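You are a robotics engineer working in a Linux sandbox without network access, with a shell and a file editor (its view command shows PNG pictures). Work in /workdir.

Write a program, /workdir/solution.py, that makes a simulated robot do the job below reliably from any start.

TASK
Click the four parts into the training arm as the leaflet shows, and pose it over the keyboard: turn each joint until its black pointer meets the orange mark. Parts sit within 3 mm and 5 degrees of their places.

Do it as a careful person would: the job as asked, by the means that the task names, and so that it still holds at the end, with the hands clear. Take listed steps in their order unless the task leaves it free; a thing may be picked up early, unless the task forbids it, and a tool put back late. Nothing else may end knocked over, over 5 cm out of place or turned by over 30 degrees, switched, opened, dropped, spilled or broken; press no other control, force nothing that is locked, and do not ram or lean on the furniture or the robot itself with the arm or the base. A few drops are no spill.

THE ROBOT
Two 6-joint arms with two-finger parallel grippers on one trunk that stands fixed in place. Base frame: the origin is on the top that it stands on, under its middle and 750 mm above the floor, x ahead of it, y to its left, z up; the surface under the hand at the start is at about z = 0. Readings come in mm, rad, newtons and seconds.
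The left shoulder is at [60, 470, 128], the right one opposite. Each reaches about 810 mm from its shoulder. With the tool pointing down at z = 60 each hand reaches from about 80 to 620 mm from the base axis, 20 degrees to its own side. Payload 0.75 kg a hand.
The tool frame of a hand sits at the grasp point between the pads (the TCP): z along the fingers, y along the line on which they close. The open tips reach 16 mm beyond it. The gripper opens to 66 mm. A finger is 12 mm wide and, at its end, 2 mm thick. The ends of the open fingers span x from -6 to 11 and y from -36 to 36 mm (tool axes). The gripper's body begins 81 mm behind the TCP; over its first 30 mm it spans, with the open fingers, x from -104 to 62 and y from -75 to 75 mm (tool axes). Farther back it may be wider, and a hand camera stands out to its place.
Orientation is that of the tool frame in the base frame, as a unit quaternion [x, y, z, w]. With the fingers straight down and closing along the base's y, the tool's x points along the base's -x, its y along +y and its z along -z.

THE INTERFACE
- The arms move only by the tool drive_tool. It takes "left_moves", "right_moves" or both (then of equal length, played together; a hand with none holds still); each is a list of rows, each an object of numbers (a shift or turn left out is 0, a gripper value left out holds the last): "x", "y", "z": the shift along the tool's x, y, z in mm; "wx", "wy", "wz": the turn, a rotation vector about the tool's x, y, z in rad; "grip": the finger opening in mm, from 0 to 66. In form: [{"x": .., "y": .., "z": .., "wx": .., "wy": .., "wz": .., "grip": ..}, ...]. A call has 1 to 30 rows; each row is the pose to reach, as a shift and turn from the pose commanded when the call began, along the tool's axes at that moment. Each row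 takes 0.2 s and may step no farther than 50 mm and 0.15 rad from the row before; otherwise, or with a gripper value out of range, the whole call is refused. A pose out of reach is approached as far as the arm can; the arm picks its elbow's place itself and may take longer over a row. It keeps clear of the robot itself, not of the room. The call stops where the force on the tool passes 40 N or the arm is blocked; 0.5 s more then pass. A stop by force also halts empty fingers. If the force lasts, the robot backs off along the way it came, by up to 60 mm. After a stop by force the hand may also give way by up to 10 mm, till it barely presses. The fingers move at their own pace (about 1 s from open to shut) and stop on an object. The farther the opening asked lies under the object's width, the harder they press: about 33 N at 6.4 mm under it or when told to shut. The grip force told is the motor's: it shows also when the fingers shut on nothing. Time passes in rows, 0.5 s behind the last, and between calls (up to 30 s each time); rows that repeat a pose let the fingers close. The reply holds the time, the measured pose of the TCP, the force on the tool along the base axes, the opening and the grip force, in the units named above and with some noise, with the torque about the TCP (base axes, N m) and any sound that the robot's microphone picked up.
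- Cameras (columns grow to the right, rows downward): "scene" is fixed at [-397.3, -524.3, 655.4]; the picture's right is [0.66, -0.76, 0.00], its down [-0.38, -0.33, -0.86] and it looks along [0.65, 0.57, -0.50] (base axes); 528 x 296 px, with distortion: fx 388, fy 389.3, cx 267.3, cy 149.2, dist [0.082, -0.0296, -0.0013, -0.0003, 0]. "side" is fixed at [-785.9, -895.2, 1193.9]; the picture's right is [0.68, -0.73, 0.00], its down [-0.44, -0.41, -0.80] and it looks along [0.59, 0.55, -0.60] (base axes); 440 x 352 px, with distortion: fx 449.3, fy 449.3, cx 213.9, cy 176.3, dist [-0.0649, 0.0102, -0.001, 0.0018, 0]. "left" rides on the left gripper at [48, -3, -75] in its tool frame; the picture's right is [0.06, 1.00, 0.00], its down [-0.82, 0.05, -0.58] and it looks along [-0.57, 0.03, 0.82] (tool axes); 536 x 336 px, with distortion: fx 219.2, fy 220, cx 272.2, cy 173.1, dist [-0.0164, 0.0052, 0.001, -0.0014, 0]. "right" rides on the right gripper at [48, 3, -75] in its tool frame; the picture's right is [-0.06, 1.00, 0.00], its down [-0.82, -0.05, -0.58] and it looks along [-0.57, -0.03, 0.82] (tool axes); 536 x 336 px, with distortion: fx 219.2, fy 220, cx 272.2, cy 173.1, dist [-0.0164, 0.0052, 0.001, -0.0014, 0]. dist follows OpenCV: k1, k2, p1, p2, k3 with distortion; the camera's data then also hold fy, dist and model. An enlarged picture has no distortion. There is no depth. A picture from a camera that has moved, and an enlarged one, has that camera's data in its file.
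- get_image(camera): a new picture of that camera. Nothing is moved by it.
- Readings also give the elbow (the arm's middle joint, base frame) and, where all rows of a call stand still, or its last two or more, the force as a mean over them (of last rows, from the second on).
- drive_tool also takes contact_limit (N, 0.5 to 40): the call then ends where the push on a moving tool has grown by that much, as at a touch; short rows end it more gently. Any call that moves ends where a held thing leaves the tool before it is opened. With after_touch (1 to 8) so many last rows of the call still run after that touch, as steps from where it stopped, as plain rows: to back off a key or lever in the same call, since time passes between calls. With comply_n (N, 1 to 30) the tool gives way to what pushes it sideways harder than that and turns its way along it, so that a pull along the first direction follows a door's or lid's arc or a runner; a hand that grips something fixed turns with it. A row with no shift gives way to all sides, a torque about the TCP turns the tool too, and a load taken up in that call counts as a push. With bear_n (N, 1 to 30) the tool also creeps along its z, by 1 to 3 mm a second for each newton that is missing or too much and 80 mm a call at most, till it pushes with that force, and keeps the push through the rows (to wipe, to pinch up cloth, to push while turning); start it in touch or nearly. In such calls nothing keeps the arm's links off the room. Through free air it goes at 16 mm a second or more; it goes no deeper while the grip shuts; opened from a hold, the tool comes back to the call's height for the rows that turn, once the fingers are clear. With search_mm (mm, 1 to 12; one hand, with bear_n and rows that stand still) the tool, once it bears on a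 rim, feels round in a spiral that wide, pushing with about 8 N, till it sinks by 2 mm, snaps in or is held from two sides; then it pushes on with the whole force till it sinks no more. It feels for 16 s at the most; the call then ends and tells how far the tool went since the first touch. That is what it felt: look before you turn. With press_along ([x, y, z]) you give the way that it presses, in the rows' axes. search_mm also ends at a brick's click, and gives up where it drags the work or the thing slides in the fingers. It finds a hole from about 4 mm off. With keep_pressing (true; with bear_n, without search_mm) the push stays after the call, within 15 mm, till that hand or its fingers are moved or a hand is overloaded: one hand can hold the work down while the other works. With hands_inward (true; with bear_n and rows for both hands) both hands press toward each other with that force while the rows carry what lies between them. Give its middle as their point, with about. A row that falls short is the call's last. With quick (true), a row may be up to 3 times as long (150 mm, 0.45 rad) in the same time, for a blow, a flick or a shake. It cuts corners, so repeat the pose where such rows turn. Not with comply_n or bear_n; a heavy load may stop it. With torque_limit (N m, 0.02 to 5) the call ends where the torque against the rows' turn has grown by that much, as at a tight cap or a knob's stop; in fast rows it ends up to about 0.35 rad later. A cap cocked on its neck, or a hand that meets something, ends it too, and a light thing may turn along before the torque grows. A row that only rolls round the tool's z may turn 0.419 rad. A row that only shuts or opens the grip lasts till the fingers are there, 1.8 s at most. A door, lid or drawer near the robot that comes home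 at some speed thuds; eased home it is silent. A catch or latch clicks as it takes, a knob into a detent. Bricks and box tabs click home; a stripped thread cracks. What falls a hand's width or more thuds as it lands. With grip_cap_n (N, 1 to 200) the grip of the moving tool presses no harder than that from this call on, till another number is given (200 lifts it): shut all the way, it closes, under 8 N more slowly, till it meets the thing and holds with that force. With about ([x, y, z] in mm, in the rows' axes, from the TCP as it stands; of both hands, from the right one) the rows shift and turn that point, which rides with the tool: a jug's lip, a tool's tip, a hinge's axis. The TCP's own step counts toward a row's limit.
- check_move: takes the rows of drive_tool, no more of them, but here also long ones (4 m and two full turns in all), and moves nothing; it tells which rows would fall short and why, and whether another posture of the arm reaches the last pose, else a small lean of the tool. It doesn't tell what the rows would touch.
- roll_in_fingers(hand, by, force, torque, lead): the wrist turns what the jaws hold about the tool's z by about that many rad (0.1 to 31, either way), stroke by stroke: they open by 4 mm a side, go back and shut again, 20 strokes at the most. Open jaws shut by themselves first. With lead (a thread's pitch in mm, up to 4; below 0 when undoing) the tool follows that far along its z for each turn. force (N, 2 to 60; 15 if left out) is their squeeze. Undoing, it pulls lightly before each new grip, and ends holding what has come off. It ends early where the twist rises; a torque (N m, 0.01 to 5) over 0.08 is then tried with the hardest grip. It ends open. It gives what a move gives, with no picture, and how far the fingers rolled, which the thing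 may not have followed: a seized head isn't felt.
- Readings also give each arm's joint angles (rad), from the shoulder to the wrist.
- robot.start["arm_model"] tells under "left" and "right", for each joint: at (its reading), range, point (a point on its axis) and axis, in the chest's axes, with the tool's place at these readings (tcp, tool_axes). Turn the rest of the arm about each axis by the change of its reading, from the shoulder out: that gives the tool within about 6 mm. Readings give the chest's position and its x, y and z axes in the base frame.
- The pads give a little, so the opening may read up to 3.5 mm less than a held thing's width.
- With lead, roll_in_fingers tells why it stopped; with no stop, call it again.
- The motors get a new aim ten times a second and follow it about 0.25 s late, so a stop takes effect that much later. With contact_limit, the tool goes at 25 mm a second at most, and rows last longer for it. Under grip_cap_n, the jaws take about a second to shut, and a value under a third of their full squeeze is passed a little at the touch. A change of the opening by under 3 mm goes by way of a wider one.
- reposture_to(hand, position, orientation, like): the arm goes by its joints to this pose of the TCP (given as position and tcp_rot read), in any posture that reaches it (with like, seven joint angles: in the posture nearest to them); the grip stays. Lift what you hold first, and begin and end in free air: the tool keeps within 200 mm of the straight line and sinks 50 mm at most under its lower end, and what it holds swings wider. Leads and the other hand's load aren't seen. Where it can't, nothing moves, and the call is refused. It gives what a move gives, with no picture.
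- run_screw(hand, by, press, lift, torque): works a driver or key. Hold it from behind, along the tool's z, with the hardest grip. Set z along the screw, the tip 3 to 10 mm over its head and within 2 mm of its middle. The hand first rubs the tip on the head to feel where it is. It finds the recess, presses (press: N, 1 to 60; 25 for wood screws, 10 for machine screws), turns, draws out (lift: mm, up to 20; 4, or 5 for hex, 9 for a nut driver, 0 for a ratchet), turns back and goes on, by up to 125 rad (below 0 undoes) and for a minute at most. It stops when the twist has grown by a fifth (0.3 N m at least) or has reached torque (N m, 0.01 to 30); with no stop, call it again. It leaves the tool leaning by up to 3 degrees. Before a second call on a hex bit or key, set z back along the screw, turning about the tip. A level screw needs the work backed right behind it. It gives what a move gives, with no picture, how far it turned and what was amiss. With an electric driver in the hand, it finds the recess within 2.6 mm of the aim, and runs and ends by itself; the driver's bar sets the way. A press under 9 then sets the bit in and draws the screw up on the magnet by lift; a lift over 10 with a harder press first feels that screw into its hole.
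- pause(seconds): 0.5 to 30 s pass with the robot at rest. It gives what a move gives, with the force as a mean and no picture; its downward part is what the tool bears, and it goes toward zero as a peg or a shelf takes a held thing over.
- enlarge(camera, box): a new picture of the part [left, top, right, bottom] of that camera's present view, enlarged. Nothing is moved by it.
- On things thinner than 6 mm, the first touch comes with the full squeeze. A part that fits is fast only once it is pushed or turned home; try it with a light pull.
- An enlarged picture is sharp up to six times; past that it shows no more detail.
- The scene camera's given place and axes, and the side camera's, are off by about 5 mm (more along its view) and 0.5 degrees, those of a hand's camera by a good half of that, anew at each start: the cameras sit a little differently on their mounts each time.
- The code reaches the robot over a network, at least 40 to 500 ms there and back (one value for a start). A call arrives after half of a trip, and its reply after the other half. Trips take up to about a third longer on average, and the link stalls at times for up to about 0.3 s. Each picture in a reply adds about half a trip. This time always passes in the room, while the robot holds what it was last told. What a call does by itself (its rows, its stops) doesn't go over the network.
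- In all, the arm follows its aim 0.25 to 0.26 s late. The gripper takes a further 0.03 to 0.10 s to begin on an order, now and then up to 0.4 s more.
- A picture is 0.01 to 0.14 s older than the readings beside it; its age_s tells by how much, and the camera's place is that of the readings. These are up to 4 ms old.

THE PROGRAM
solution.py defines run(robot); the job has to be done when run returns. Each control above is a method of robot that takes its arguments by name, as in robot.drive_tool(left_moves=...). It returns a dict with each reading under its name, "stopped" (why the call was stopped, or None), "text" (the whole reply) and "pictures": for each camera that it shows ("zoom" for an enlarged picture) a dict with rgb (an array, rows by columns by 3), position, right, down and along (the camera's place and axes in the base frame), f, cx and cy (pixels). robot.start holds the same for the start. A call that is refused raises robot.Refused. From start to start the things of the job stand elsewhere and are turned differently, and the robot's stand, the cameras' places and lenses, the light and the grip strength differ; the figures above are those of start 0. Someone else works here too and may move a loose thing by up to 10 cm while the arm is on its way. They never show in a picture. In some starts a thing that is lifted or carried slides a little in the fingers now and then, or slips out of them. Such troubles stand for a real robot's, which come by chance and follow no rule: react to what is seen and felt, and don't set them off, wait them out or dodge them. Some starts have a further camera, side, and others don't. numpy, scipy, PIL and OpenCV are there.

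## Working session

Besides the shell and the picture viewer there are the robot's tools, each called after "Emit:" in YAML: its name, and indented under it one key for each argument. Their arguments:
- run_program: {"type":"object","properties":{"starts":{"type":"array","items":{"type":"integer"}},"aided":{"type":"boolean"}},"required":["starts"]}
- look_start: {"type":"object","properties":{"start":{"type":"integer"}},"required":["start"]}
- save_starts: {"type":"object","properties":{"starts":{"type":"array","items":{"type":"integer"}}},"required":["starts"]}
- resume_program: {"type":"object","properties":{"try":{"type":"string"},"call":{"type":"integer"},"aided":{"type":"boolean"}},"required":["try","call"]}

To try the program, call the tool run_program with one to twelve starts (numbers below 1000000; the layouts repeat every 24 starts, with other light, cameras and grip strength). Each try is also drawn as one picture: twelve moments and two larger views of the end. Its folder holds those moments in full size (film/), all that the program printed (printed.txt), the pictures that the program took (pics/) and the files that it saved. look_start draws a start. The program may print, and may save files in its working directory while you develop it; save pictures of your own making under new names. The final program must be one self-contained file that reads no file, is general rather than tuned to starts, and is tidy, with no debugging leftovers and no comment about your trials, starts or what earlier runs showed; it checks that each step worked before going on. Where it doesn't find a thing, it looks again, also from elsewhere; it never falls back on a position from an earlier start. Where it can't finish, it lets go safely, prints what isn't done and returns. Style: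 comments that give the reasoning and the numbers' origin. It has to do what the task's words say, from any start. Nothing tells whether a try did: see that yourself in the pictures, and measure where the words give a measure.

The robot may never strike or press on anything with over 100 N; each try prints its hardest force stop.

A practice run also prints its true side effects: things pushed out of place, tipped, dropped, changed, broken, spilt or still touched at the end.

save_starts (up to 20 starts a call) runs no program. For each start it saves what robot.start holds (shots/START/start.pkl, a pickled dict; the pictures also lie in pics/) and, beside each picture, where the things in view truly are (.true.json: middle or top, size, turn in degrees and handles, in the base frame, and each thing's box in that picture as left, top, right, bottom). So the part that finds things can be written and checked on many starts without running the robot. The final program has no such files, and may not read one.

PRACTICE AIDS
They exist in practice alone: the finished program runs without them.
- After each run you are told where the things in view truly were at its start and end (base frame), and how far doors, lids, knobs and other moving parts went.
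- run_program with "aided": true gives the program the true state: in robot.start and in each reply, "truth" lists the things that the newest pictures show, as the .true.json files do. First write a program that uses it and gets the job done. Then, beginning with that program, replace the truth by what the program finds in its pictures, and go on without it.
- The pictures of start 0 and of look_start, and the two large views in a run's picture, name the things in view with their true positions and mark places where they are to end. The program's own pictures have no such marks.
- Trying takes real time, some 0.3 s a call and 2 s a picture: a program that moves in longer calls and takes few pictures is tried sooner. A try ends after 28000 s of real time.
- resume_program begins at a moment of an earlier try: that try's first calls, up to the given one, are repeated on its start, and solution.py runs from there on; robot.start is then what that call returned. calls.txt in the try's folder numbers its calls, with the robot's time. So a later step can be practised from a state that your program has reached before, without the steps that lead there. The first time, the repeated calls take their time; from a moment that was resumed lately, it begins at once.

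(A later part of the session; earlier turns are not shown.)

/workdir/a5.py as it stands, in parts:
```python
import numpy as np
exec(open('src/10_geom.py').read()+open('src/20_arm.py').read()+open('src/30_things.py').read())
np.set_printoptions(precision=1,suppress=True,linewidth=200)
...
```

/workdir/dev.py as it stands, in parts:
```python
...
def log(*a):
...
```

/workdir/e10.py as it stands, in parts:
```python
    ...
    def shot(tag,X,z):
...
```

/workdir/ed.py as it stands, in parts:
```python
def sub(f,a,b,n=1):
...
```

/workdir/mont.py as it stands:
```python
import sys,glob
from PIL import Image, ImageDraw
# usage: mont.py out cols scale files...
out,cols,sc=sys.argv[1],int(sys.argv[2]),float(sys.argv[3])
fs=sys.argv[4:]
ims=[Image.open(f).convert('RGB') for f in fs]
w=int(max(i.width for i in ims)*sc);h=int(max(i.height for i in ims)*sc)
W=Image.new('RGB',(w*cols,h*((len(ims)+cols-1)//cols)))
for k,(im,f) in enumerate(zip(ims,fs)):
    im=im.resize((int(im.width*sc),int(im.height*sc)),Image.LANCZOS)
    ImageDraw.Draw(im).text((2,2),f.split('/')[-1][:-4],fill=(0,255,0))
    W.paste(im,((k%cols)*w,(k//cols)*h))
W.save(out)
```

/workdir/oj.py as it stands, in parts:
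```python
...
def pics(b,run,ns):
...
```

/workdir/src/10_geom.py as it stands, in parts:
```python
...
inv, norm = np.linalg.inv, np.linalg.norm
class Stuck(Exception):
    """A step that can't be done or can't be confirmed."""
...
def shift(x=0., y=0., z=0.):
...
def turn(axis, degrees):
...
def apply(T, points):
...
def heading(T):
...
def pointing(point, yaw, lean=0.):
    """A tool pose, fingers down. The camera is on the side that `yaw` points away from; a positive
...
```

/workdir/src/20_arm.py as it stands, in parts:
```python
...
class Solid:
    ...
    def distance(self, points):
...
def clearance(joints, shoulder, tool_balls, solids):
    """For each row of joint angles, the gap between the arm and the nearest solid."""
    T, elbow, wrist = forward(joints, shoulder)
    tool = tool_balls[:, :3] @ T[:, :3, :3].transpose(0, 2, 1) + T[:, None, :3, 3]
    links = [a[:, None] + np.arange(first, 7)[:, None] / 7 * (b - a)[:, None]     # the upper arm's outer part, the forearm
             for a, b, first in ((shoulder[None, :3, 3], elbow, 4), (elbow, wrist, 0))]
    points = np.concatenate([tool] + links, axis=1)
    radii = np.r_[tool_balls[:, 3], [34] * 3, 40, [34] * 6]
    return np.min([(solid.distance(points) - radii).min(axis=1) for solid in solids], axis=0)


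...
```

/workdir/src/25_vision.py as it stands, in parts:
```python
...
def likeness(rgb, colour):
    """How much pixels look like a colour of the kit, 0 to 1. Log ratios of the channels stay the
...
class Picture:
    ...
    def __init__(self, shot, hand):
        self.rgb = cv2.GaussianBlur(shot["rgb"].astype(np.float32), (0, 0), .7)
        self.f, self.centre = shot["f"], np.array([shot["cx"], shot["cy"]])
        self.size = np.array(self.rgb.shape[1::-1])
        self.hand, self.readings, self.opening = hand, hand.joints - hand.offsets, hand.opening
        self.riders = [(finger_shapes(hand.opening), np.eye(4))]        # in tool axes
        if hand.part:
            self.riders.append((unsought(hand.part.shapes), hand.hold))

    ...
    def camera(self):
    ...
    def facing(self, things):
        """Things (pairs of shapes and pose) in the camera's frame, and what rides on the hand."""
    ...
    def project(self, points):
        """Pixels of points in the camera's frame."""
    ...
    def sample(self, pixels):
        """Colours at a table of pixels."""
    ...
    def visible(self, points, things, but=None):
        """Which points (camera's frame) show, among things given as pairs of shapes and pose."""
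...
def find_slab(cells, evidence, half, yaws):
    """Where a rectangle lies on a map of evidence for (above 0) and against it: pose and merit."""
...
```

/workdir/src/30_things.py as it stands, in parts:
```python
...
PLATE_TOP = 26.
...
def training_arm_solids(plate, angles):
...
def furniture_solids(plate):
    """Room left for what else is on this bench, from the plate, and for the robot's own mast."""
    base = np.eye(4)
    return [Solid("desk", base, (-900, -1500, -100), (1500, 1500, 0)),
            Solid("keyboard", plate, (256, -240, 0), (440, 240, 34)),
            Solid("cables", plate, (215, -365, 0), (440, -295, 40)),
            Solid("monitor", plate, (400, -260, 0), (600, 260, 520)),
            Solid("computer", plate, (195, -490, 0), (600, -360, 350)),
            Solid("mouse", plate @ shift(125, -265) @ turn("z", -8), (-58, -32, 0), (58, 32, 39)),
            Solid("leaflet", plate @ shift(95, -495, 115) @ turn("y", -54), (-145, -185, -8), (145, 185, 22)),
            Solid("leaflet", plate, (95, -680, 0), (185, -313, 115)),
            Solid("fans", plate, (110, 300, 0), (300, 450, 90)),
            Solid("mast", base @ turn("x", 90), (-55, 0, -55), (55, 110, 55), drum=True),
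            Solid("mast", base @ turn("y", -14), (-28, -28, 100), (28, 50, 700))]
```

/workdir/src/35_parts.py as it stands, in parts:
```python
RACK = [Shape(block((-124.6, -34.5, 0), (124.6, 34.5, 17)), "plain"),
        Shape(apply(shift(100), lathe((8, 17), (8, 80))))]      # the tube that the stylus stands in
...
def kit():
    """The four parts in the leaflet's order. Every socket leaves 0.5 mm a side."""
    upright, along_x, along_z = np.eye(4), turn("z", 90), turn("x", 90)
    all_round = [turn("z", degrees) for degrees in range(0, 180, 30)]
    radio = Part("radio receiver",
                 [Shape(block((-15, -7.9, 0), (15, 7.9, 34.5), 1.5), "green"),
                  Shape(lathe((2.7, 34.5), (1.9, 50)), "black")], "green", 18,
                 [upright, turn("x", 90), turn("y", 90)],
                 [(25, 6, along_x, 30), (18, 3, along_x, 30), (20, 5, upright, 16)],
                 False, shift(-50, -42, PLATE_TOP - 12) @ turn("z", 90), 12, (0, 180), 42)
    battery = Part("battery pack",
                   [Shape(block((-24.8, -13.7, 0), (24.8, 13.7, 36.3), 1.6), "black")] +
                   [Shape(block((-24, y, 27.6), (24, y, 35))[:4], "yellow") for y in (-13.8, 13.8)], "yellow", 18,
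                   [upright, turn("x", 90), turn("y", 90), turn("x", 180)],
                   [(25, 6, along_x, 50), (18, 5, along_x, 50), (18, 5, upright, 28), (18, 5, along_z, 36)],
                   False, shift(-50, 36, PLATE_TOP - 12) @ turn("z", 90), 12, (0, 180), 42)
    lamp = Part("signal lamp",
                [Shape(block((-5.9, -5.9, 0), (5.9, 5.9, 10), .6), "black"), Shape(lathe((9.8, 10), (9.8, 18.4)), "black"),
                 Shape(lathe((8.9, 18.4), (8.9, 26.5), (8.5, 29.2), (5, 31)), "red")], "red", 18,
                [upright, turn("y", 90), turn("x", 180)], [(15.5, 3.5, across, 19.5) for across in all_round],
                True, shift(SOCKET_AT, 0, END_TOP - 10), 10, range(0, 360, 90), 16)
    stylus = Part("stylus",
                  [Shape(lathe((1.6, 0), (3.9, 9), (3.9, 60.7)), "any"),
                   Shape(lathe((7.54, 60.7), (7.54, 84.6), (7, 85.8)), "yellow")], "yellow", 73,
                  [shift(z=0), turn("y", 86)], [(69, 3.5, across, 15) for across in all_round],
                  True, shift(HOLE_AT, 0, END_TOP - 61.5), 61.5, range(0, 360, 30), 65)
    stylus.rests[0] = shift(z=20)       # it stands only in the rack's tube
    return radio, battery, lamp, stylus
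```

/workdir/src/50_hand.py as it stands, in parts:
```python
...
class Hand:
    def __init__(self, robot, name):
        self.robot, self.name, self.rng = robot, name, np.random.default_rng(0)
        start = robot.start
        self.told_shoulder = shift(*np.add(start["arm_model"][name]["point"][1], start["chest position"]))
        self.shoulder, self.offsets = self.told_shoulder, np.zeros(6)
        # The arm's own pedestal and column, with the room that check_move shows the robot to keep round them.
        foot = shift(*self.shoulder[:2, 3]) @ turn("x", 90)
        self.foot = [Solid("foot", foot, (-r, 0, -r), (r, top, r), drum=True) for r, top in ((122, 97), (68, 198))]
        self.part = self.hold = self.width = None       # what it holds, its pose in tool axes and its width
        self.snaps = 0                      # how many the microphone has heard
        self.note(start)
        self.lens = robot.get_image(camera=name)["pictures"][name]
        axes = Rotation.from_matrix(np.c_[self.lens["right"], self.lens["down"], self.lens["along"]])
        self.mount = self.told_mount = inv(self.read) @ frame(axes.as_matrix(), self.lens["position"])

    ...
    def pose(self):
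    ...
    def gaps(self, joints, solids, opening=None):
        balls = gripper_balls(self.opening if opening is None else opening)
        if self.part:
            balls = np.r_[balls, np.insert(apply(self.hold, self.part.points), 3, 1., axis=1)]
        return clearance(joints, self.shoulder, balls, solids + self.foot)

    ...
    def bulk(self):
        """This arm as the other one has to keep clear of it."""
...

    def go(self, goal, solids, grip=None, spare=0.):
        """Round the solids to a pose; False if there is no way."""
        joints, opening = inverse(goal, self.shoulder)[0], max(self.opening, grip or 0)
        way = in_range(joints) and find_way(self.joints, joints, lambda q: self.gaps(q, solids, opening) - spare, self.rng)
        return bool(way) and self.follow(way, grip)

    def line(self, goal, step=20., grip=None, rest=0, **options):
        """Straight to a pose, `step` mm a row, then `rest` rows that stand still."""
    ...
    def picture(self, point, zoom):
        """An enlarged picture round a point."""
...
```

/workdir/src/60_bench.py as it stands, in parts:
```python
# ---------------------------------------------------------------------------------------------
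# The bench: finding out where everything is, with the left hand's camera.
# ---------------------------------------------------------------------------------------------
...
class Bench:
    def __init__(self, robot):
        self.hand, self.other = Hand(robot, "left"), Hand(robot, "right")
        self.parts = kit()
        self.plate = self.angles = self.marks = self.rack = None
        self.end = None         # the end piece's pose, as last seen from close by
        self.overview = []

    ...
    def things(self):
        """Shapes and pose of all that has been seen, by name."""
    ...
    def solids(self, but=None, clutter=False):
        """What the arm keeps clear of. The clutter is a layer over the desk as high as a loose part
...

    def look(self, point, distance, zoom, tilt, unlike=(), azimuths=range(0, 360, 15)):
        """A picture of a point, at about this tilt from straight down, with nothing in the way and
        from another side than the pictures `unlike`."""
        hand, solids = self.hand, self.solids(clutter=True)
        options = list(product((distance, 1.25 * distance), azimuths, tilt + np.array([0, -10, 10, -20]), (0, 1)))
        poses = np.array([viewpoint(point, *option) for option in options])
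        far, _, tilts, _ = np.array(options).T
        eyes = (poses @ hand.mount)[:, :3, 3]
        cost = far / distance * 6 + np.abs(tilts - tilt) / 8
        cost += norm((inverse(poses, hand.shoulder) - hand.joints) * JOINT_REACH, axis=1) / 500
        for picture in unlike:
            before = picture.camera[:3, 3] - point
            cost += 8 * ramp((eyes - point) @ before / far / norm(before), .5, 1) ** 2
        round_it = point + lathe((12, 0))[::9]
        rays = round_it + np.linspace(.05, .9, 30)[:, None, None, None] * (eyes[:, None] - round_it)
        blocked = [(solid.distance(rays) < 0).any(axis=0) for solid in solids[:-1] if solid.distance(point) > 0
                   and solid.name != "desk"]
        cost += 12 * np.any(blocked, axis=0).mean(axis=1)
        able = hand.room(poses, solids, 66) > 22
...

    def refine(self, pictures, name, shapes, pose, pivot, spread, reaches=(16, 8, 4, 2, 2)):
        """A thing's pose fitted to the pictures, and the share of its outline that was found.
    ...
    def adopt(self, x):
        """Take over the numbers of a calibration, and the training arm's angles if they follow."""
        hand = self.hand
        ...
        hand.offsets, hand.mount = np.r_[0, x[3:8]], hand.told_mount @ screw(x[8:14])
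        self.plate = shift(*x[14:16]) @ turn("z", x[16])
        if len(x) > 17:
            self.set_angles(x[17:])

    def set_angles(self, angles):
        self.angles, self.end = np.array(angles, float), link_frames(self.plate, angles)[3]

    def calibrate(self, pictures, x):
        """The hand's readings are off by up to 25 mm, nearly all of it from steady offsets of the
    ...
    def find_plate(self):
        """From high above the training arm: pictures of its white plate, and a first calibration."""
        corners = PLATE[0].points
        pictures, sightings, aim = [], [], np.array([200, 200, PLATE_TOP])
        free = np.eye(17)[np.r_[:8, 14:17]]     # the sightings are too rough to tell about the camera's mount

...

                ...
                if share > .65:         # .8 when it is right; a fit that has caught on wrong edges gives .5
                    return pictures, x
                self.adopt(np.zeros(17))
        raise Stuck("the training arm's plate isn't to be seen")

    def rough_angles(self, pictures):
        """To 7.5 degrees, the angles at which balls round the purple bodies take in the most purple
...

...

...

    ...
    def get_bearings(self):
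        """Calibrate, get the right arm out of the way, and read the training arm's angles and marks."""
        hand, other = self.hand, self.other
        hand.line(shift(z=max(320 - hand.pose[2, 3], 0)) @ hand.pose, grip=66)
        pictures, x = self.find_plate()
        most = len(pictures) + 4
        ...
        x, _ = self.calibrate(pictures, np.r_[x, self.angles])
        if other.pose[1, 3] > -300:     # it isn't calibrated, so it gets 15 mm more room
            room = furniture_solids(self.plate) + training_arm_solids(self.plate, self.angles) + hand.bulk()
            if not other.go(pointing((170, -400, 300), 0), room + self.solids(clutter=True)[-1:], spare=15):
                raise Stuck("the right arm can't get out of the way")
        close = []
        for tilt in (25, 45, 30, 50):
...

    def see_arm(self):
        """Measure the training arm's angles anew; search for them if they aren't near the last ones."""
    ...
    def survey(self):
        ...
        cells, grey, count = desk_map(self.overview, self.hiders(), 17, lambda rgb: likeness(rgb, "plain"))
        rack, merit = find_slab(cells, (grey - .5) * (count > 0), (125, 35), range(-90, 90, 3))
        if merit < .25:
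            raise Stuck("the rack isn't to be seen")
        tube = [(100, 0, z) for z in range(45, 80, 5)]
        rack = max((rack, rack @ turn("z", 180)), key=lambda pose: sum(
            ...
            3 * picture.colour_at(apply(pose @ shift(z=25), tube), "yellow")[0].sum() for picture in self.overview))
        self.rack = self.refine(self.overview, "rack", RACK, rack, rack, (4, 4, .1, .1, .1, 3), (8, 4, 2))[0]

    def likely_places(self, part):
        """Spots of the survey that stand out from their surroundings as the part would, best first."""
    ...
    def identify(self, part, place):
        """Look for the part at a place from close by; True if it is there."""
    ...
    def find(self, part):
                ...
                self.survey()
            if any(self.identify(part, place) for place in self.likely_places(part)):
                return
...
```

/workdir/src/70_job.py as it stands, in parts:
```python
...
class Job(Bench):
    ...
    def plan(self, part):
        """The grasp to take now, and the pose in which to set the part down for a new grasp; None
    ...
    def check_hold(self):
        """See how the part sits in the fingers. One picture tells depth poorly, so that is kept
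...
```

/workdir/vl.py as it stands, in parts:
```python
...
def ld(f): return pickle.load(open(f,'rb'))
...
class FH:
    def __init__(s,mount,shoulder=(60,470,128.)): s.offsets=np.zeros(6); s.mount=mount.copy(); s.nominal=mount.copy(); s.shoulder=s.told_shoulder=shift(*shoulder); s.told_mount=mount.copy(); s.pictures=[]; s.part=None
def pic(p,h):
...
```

```bash
cd /workdir && python3 mont.py v/a.png 3 1 runs/043_start2/f038* runs/043_start2/f040* runs/043_start2/f041* runs/043_start2/f044* runs/043_start2/f047* runs/043_start2/f058*; grep -h "^pick.*False" -A8 runs/03[89]*/log.txt runs/04*/log.txt | grep "^identify" | cut -c1-170
```

```text
identify(battery, [145.  -51.7  17.5]) c121-129 t336 -> True [144.8 -51.5   0.1] y172.8 t0.3 | pack [152.0, -51.0, 18.0][-7.0, 0]
identify(battery, [144.9 -51.5  18.1]) c134-142 t372 -> True [144.7 -51.5  -0.2] y172.7 t0.1 | pack [152.0, -51.0, 18.0][-7.0, 0]
identify(battery, [144.7 -51.5  17.8]) c146-154 t406 -> True [144.6 -51.8  -0.5] y172.8 t0.1 | pack [152.0, -51.0, 18.0][-7.0, 0]
identify(battery, [144.6 -51.8  17.5]) c159-167 t443 -> True [144.6 -51.5   0.1] y172.8 t0.1 | pack [152.0, -51.0, 18.0][-7.0, 0]
identify(battery, [144.7 -51.5  18.1]) c173-181 t482 -> True [144.8 -51.6  -0.5] y172.8 t0.2 | pack [152.0, -51.0, 18.0][-7.0, 0]
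identify(battery, [116.8 -38.2  13.4]) c120-128 t319 -> True [118.1 -20.   14.2] y-3.0 t91.7 | pack [107.0, -43.0, 14.0][-4.0, 90]
identify(radio, [310.3 180.9  17.1]) c92-100 t291 -> True [311.  181.4  -0. ] y168.0 t1.2 | receiver [311.0, 175.0, 25.0][167.0, 0]
identify(radio, [310.6 181.4  18. ]) c104-112 t327 -> True [310.7 181.5  -0.2] y168.1 t1.0 | receiver [311.0, 175.0, 25.0][167.0, 0]
identify(radio, [310.3 181.4  17.8]) c116-124 t363 -> True [310.9 181.5  -0.5] y168.5 t0.7 | receiver [311.0, 175.0, 25.0][167.0, 0]
identify(battery, [87.  21.5 17.7]) c155-163 t469 -> True [88.1 21.2  0.7] y80.4 t1.8 | pack [85.0, 19.0, 18.0][80.0, 0]
identify(battery, [87.5 21.2 18.7]) c168-177 t510 -> True [88.1 21.   0.6] y80.5 t2.0 | pack [85.0, 19.0, 18.0][80.0, 0]
identify(battery, [87.4 21.  18.6]) c182-190 t549 -> True [88.1 21.1  0.6] y80.8 t2.0 | pack [85.0, 19.0, 18.0][80.0, 0]
identify(battery, [87.5 21.3 18.6]) c195-203 t591 -> True [88.3 20.9  1. ] y80.8 t1.9 | pack [85.0, 19.0, 18.0][80.0, 0]
identify(battery, [87.7 21.1 19. ]) c208-217 t634 -> True [88.4 21.   1.1] y80.4 t2.4 | pack [85.0, 19.0, 18.0][80.0, 0]
identify(battery, [87.6 21.  19.1]) c222-230 t674 -> True [88.3 21.3  0.8] y80.3 t2.1 | pack [85.0, 19.0, 18.0][80.0, 0]
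identify(battery, [87.6 21.2 18.8]) c235-243 t713 -> True [88.3 20.9  0.8] y80.7 t2.3 | pack [85.0, 19.0, 18.0][80.0, 0]
identify(battery, [87.6 20.9 18.8]) c248-256 t752 -> True [88.3 20.9  0.9] y80.7 t2.2 | pack [85.0, 19.0, 18.0][80.0, 0]
identify(battery, [87.6 21.  18.8]) c262-270 t796 -> True [88.5 20.8  0.9] y80.7 t2.3 | pack [85.0, 19.0, 18.0][80.0, 0]
identify(battery, [87.8 20.9 18.9]) c275-283 t837 -> True [88.1 21.1  0.4] y80.7 t2.0 | pack [85.0, 19.0, 18.0][80.0, 0]
identify(battery, [87.5 21.3 18.4]) c288-296 t880 -> True [88.1 20.8  0.8] y80.8 t2.1 | pack [85.0, 19.0, 18.0][80.0, 0]
identify(signal, [320.5 389.3   9.4]) c331-339 t863 -> True [338.5 388.6   8.7] y91.6 t88.7 | lamp [314.0, 390.0, 10.0][-92.0, 91]
identify(stylus, [338.2  72.8  92.8]) c636-643 t1585 -> True [336.1  76.1  19.1] y9.8 t0.2 | stylus [326.0, 77.0, 63.0][11.0, 0]
identify(stylus, [336.9  73.4  93.1]) c686-694 t1726 -> True [337.6  75.3  18.6] y33.9 t0.4 | stylus [328.0, 76.0, 63.0][14.0, 0]
identify(battery, [ 62.6 -70.2  17.8]) c122-126 t319 -> False [ 62.9 -70.1  -0.2] y111.9 t1.0 | pack [16.0, -110.0, 18.0][110.0, 0]
identify(signal, [302.2 382.2  18.5]) c308-312 t760 -> False [302.4 382.3   0.5] y-3.5 t0.6 | lamp [249.0, 402.0, 16.0][86.0, 0]
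```

View /workdir/v/a.png

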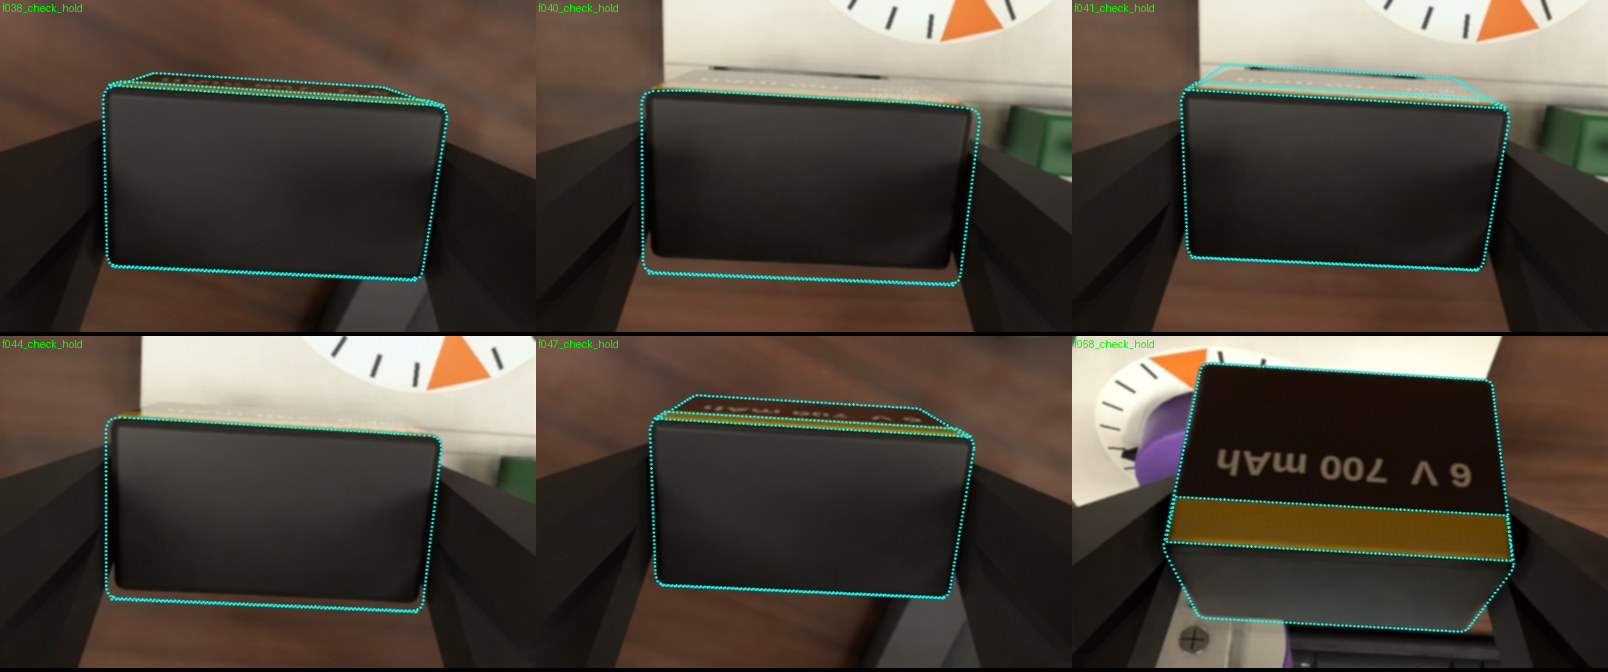

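```bash
cd /workdir && python3 - <<'E'
import re,glob,numpy as np,os
for f in sorted(glob.glob('runs/03[89]*/log.txt')+glob.glob('runs/04*/log.txt')):
    L=open(f).read().split('\n'); part=''
    for i,l in enumerate(L):
        if l.startswith('plan('): part=l[5:11]
        if ' check_hold ' in l and ' check_hold ' in L[i+1]:
            g=lambda s:(float(s.split()[2]),np.array(eval(re.search(r'\[.*?\]',s).group())))
            (s1,x1),(s2,x2)=g(l),g(L[i+1]); d=x2-x1
            if np.linalg.norm(d[:3])>1.2 or abs(d[4])>2 or s1<.5: print(f.split('/')[1],l.split()[0],part,s1,s2,x1[[0,2,4]],x2[[0,2,4]])
print(sum(open(f).read().count('check_hold()') for f in glob.glob('runs/03[89]*/log.txt')+glob.glob('runs/04*/log.txt')))
E
```

```text
038_start0 f034 radio) 0.54 0.59 [0.92 0.25 0.22] [-0.25  2.    0.35]
038_start0 f081 batter 0.41 0.41 [ 0.22 -0.46 -0.02] [ 0.3  -0.62 -0.13]
039_start14 f034 radio) 0.45 0.55 [1.78 0.17 2.06] [-0.13  3.23  2.79]
039_start14 f046 batter 0.47 0.49 [-0.57  0.31  0.04] [-0.61  0.51  0.13]
039_start14 f048 batter 0.26 0.49 [ 2.46  0.1  -0.04] [0.16 7.63 0.77]
039_start14 f058 batter 0.39 0.39 [-0.32  0.22 -1.24] [-0.36  0.29 -1.39]
039_start14 f060 batter 0.6 0.26 [ 0.39 -0.19  1.07] [ 0.22 -0.75 -3.28]
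039_start14 f086 stylus 0.77 0.82 [-0.03  0.21  0.39] [-0.82  1.64  1.45]
039_start14 f089 stylus 0.75 0.9 [ 0.74  0.29 -0.27] [-0.75  3.07  0.81]
039_start21 f038 batter 0.34 0.56 [ 0.08 -0.31 -0.16] [ 0.51 -0.55  1.06]
039_start21 f040 batter 0.34 0.28 [-0.23  0.05 -0.77] [-0.12  0.54  1.61]
039_start3 f085 stylus 0.77 0.91 [-0.27  0.17  0.29] [-0.91  1.44  1.12]
040_start21 f083 signal 0.67 0.58 [-0.14 -0.25  0.14] [ 2.   -1.59 10.87]
040_start21 f085 signal 0.64 0.81 [-1.62  0.44  1.03] [-2.76  2.52 -2.06]
040_start21 f105 signal 0.66 0.64 [-0.35  0.1   0.1 ] [ 2.2  -1.99  9.92]
040_start21 f120 signal 0.52 0.53 [-0.18 -0.09  1.01] [-1.25  3.98  6.18]
040_start21 f122 signal 0.58 0.55 [ 0.13 -0.02  0.98] [-0.82  3.17  4.94]
040_start21 f131 signal 0.47 0.5 [-0.15  0.08 -1.21] [-0.45  0.56 -2.29]
040_start21 f133 signal 0.39 0.5 [-0.1   0.13 -0.41] [-1.26  3.32  1.17]
040_start21 f184 stylus 0.77 0.8 [ 0.71  0.49 -0.66] [-0.22  2.24  0.16]
041_start1 f040 batter 0.28 0.46 [-0.22  0.05 -0.56] [-0.31 -0.03 -1.32]
041_start1 f068 stylus 0.64 0.87 [ 1.26  0.33 -1.01] [-0.42  3.11  0.14]
041_start7 f064 stylus 0.36 0.68 [-1.78 -0.11  0.67] [-1.61  1.6  19.05]
041_start7 f066 stylus 0.34 0.55 [-3.04  0.05  0.12] [-4.17  2.8  15.19]
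041_start9 f034 radio) 0.57 0.52 [-0.04  0.05 -0.42] [-1.6   2.51 -0.35]
041_start9 f050 signal 0.49 0.48 [-0.04  0.14 -0.32] [-0.21  0.25 -1.06]
041_start9 f075 stylus 0.83 0.9 [0.02 0.27 0.55] [-0.62  1.54  1.33]
043_start10 f034 radio) 0.57 0.5 [-0.04  0.   -0.18] [-1.54  2.51  0.71]
043_start2 f040 batter 0.37 0.35 [-1.42 -0.23 -4.46] [-0.78  4.8   4.5 ]
043_start2 f042 batter 0.41 0.32 [-0.8   0.06 -1.01] [-0.04  2.97  6.31]
043_start2 f044 batter 0.42 0.28 [-0.02  0.06 -0.08] [0.46 2.83 6.05]
043_start2 f046 batter 0.41 0.66 [2.09 0.75 0.02] [0.2 4.9 8.9]
043_start2 f082 stylus 0.75 0.74 [0.53 0.33 0.53] [-0.27  1.67  1.65]
043_start2 f085 stylus 0.9 0.94 [-0.05  0.3  -0.02] [-0.69  1.33  0.69]
043_start21 f038 batter 0.47 0.62 [-0.09  0.05 -0.45] [ 0.45 -0.1   2.24]
043_start21 f040 batter 0.45 0.45 [-0.21  0.09 -0.87] [-0.42  0.09 -2.27]
043_start8 f060 batter 0.46 0.46 [-0.13  0.03 -0.54] [-0.18 -0.   -0.98]
160
```

```bash
cd /workdir && cp -r src src_043 && cat > e1.py <<'E'
from ed import sub
# --- arm: keep the wrist off the shoulder's axis
sub('20_arm.py','''    return np.min([(solid.distance(points) - radii).min(axis=1) for solid in solids], axis=0)
''','''    # Right over the shoulder the wrist has no clear heading, and the robot may choose another one.
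    off_axis = norm((wrist - shoulder[:3, 3])[:, :2], axis=1) - 75
    return np.min([off_axis] + [(solid.distance(points) - radii).min(axis=1) for solid in solids], axis=0)
''')
sub('25_vision.py','''        self.rgb = cv2.GaussianBlur(shot["rgb"].astype(np.float32), (0, 0), .7)
''','''        self.rgb = cv2.GaussianBlur(np.float32(shot["rgb"] * hand.gains), (0, 0), .7)
''')
sub('30_things.py','(-28, -28, 100), (28, 50, 700)','(-28, -50, 100), (28, 50, 700)')
sub('35_parts.py','for degrees in range(0, 180, 30)]','for degrees in range(0, 180, 15)]')
# --- hand
sub('50_hand.py','''        self.shoulder, self.offsets = self.told_shoulder, np.zeros(6)
''','''        self.shoulder, self.offsets = self.told_shoulder, np.zeros(6)
        self.spare = 15.                    # mm more room that it gets as long as it isn't calibrated
        self.gains = np.ones(3)             # the white balance of its camera
''')
sub('50_hand.py','balls, solids + self.foot)','balls, solids + self.foot) - self.spare')
sub('50_hand.py','def go(self, goal, solids, grip=None, spare=0.):','def go(self, goal, solids, grip=None):')
sub('50_hand.py','self.gaps(q, solids, opening) - spare, self.rng','self.gaps(q, solids, opening), self.rng')
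# --- bench
sub('60_bench.py','''# The bench: finding out where everything is, with the left hand's camera.''','''# The bench: finding out where everything is, with the working hand's camera.''')
sub('60_bench.py','''        self.hand, self.other = Hand(robot, "left"), Hand(robot, "right")
''','''        self.left, self.right = Hand(robot, "left"), Hand(robot, "right")
        self.hand, self.other = self.left, self.right
''')
sub('60_bench.py','''    def look(self, point,''','''    def change_to(self, hand):
        """Work on with this hand; the one that has worked so far waits at its own side."""
        if hand is not self.hand:
            self.go(pointing((170, 400 if self.hand is self.left else -400, 300), 0))
            self.hand, self.other = self.other, self.hand

    def look(self, point,''')
sub('60_bench.py','''        self.plate = shift(*x[14:16]) @ turn("z", x[16])
        if len(x) > 17:''','''        plate = shift(*x[14:16]) @ turn("z", x[16])
        if hand is self.left:
            self.plate = plate
        else:       # the left hand's measures stand, so the right arm's root is moved to agree with them
            hand.shoulder = self.plate @ inv(plate) @ hand.shoulder
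        if len(x) > 17:''')
sub('60_bench.py','''        pictures, sightings, aim = [], [], np.array([200, 200, PLATE_TOP])
''','''        guess = shift(200, 200) if self.plate is None else self.plate
        pictures, sightings, aim = [], [], apply(guess, (0, 0, PLATE_TOP))
''')
sub('60_bench.py','''                    return pictures, x
                self.adopt(np.zeros(17))
''','''                    self.hand.spare, self.hand.gains = 0., self.white_balance(pictures)
                    return pictures, x
                self.adopt(np.r_[np.zeros(14), guess[:2, 3], heading(guess)])
''')
sub('60_bench.py','''    def rough_angles(self''','''    def white_balance(self, pictures):
        """The gains that give the plate the slightly warm white for which `likeness` is made."""
        spots = apply(self.plate, list(product(range(-70, 71, 5), range(-70, 71, 5), [PLATE_TOP])))
        rgb = np.hstack([picture.sample(picture.project(apply(inv(picture.camera), [spots]))) for picture in pictures])[0]
        rgb = rgb[likeness(rgb, "white") > .4]
        white = np.median(rgb[rgb.max(axis=1) <= max(252, np.percentile(rgb.max(axis=1), 10))], axis=0)    # not burnt out
        return self.hand.gains * [1.03, 1, .94] * white[1] / white

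    def rough_angles(self''')
sub('60_bench.py','''        hand, other = self.hand, self.other
        hand.line(shift(z=max(320 - hand.pose[2, 3], 0)) @ hand.pose, grip=66)
''','''        self.left.line(shift(z=max(320 - self.left.pose[2, 3], 0)) @ self.left.pose, grip=66)
''')
sub('60_bench.py','''        if other.pose[1, 3] > -300:     # it isn't calibrated, so it gets 15 mm more room
            room = furniture_solids(self.plate) + training_arm_solids(self.plate, self.angles) + hand.bulk()
            if not other.go(pointing((170, -400, 300), 0), room + self.solids(clutter=True)[-1:], spare=15):
                raise Stuck("the right arm can't get out of the way")
''','''        if self.right.pose[1, 3] > -300:
            self.hand, self.other = self.right, self.left
            self.change_to(self.left)
''')
sub('60_bench.py','''    def see_arm(self):''','''    def calibrate_right(self, part):
        """The right hand only fetches a part that the left can't reach. It is calibrated by what
        the left has measured: the plate, the rack and that part."""
        known = self.angles, self.end
        try:
            pictures, x = self.find_plate()
            for point in apply(self.rack, [(-60, 0, 17), (40, 0, 17)]).tolist() + [apply(part.pose, part.middle)] * 3:
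                pictures.append(self.look(np.array(point), 260, 1.5, 35, pictures[-2:]))
                x, _ = self.calibrate(pictures, np.r_[x[:17], known[0]])
        finally:
            self.angles, self.end = known

    def see_arm(self):''')
sub('60_bench.py','''        rack, merit = find_slab(cells, (grey - .5) * (count > 0), (125, 35), range(-90, 90, 3))
        if merit < .25:
            raise Stuck("the rack isn't to be seen")
''','''        rack, _ = find_slab(cells, (grey - .5) * (count > 0), (125, 35), range(-90, 90, 3))
''')
sub('60_bench.py','''        self.rack = self.refine(self.overview, "rack", RACK, rack, rack, (4, 4, .1, .1, .1, 3), (8, 4, 2))[0]
''','''        rack, share = self.refine(self.overview, "rack", RACK, rack, rack, (4, 4, .1, .1, .1, 3), (8, 4, 2))
        if share > .5:
            self.rack = rack
''')
sub('60_bench.py','''            if any(self.identify(part, place) for place in self.likely_places(part)):''','''            if self.rack is not None and any(self.identify(part, place) for place in self.likely_places(part)):''')
E
python3 e1.py; grep -h "f... survey" runs/04*/log.txt runs/039*/log.txt | awk '{print $3}' | sort | tr '\n' ' '
sed -i 's/s.pictures=\[\]; s.part=None/s.pictures=[]; s.part=None; s.gains=np.ones(3); s.spare=0/' vl.py
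cat > t2.py <<'E'
from oj import *
import os
for run in sorted(glob.glob('runs/03[89]*')+glob.glob('runs/04[013]*')):
    run=os.path.basename(run)
    L=open('/workdir/runs/%s/log.txt'%run).read(); num=lambda s:np.array(re.findall(r'-?\d+\.?\d*',s),float)
    g=re.search(r'get_bearings\(\).*None (\[.*?\]) y(\S+) t0.0 (\[.*?\])',L)
    if not g: continue
    plate=shift(*num(g[1]))@turn('z',float(g[2])); ang=num(g[3])
    n=int(re.findall(r'f\d+ calibrate .* (\d+)\]\n',L)[-1])
    p=ld('/workdir/runs/%s/p%03d.pkl'%(run,n+1))
    b=Job.__new__(Job); b.parts=kit(); b.plate=plate; b.set_angles(ang); b.rack=None
    h=b.hand=Hand.__new__(Hand); h.gains=np.ones(3); h.shoulder,h.offsets,h.mount=p['shoulder'],p['offsets'],p['mount']; h.told_shoulder=p['told']; h.read=p['read']; h.opening=66; h.part=h.hold=None
    P=pics(b,run,range(1,5)); H=P[0].hand; H.shoulder,H.offsets,H.mount=h.shoulder,h.offsets,h.mount
    gains=b.white_balance(P)
    P=pics(b,run,range(n+1,n+7))
    r=re.findall(r'slab \((\[.*?\]) y(\S+) t0.0, (\S+)\)',L[g.end():])[0]; rack=shift(*num(r[0]))@turn('z',float(r[1]))
    def col(pts):
        out=[]
        for q in P:
            seen=apply(inv(q.camera),pts); s=q.visible(seen,q.facing([t for k,t in b.things().items()]))
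            if s.any(): out.append(q.sample(q.project(seen[s])[None])[0])
        return np.median(np.vstack(out),axis=0)*gains
    lr=lambda c:np.log((c[[0,2]]+10)/(c[1]+10))
    d=col(apply(plate,[(x,y,0) for x in range(-100,220,20) for y in (110,150,-100)]))
    k=col(apply(rack,[(x,y,17) for x in range(-110,110,10) for y in (-28,28)]))
    print('%-12s'%run,gains,'desk',lr(d),'rack',lr(k))
E
python3 t2.py
```

```text
0.75 0.78 0.79 0.79 0.80 0.82 0.83 0.85 0.86 0.86 0.88 0.89 0.90 0.91 0.91 0.91 0.92 0.92 0.93 0.93 0.93 0.94 0.94 0.95 0.96 0.96 0.98 038_start0   [0.98 1.   1.05] desk [ 0.33 -0.23] rack [ 0.01 -0.01]
039_start14  [0.95 1.   1.05] desk [ 0.31 -0.21] rack [-0. -0.]
039_start21  [0.99 1.   0.99] desk [ 0.32 -0.19] rack [-0.01 -0.01]
039_start3   [1.01 1.   0.99] desk [ 0.32 -0.2 ] rack [0. 0.]
040_start1   [0.97 1.   1.08] desk [ 0.31 -0.2 ] rack [ 0.02 -0.02]
040_start17  [0.98 1.   1.06] desk [ 0.31 -0.19] rack [ 0.   -0.01]
040_start20  [0.95 1.   1.07] desk [ 0.29 -0.23] rack [-0.   -0.01]
040_start21  [0.99 1.   0.99] desk [ 0.32 -0.19] rack [-0.   -0.01]
040_start8   [0.98 1.   1.01] desk [ 0.26 -0.2 ] rack [ 0.01 -0.  ]
041_start1   [0.97 1.   1.07] desk [ 0.31 -0.21] rack [ 0.01 -0.02]
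041_start20  [0.95 1.   1.07] desk [ 0.33 -0.22] rack [ 0.01 -0.  ]
041_start7   [0.99 1.   1.  ] desk [ 0.26 -0.21] rack [-0.01 -0.01]
041_start9   [0.99 1.   0.98] desk [ 0.23 -0.16] rack [-0.    0.01]
043_start10  [0.96 1.   1.01] desk [ 0.32 -0.2 ] rack [ 0.01 -0.  ]
043_start11  [0.95 1.   1.05] desk [ 0.32 -0.2 ] rack [0. 0.]
043_start2   [0.99 1.   1.05] desk [ 0.32 -0.21] rack [-0.   -0.01]
043_start21  [0.99 1.   0.99] desk [ 0.32 -0.2 ] rack [-0. -0.]
043_start28  [1.1  1.   0.95] desk [ 0.31 -0.2 ] rack [-0.02 -0.  ]
043_start5   [0.97 1.   1.05] desk [ 0.28 -0.19] rack [-0.02  0.01]
043_start6   [1.01 1.   0.97] desk [ 0.31 -0.2 ] rack [-0.01 -0.01]
043_start8   [0.98 1.   1.01] desk [ 0.29 -0.18] rack [ 0. -0.]
```

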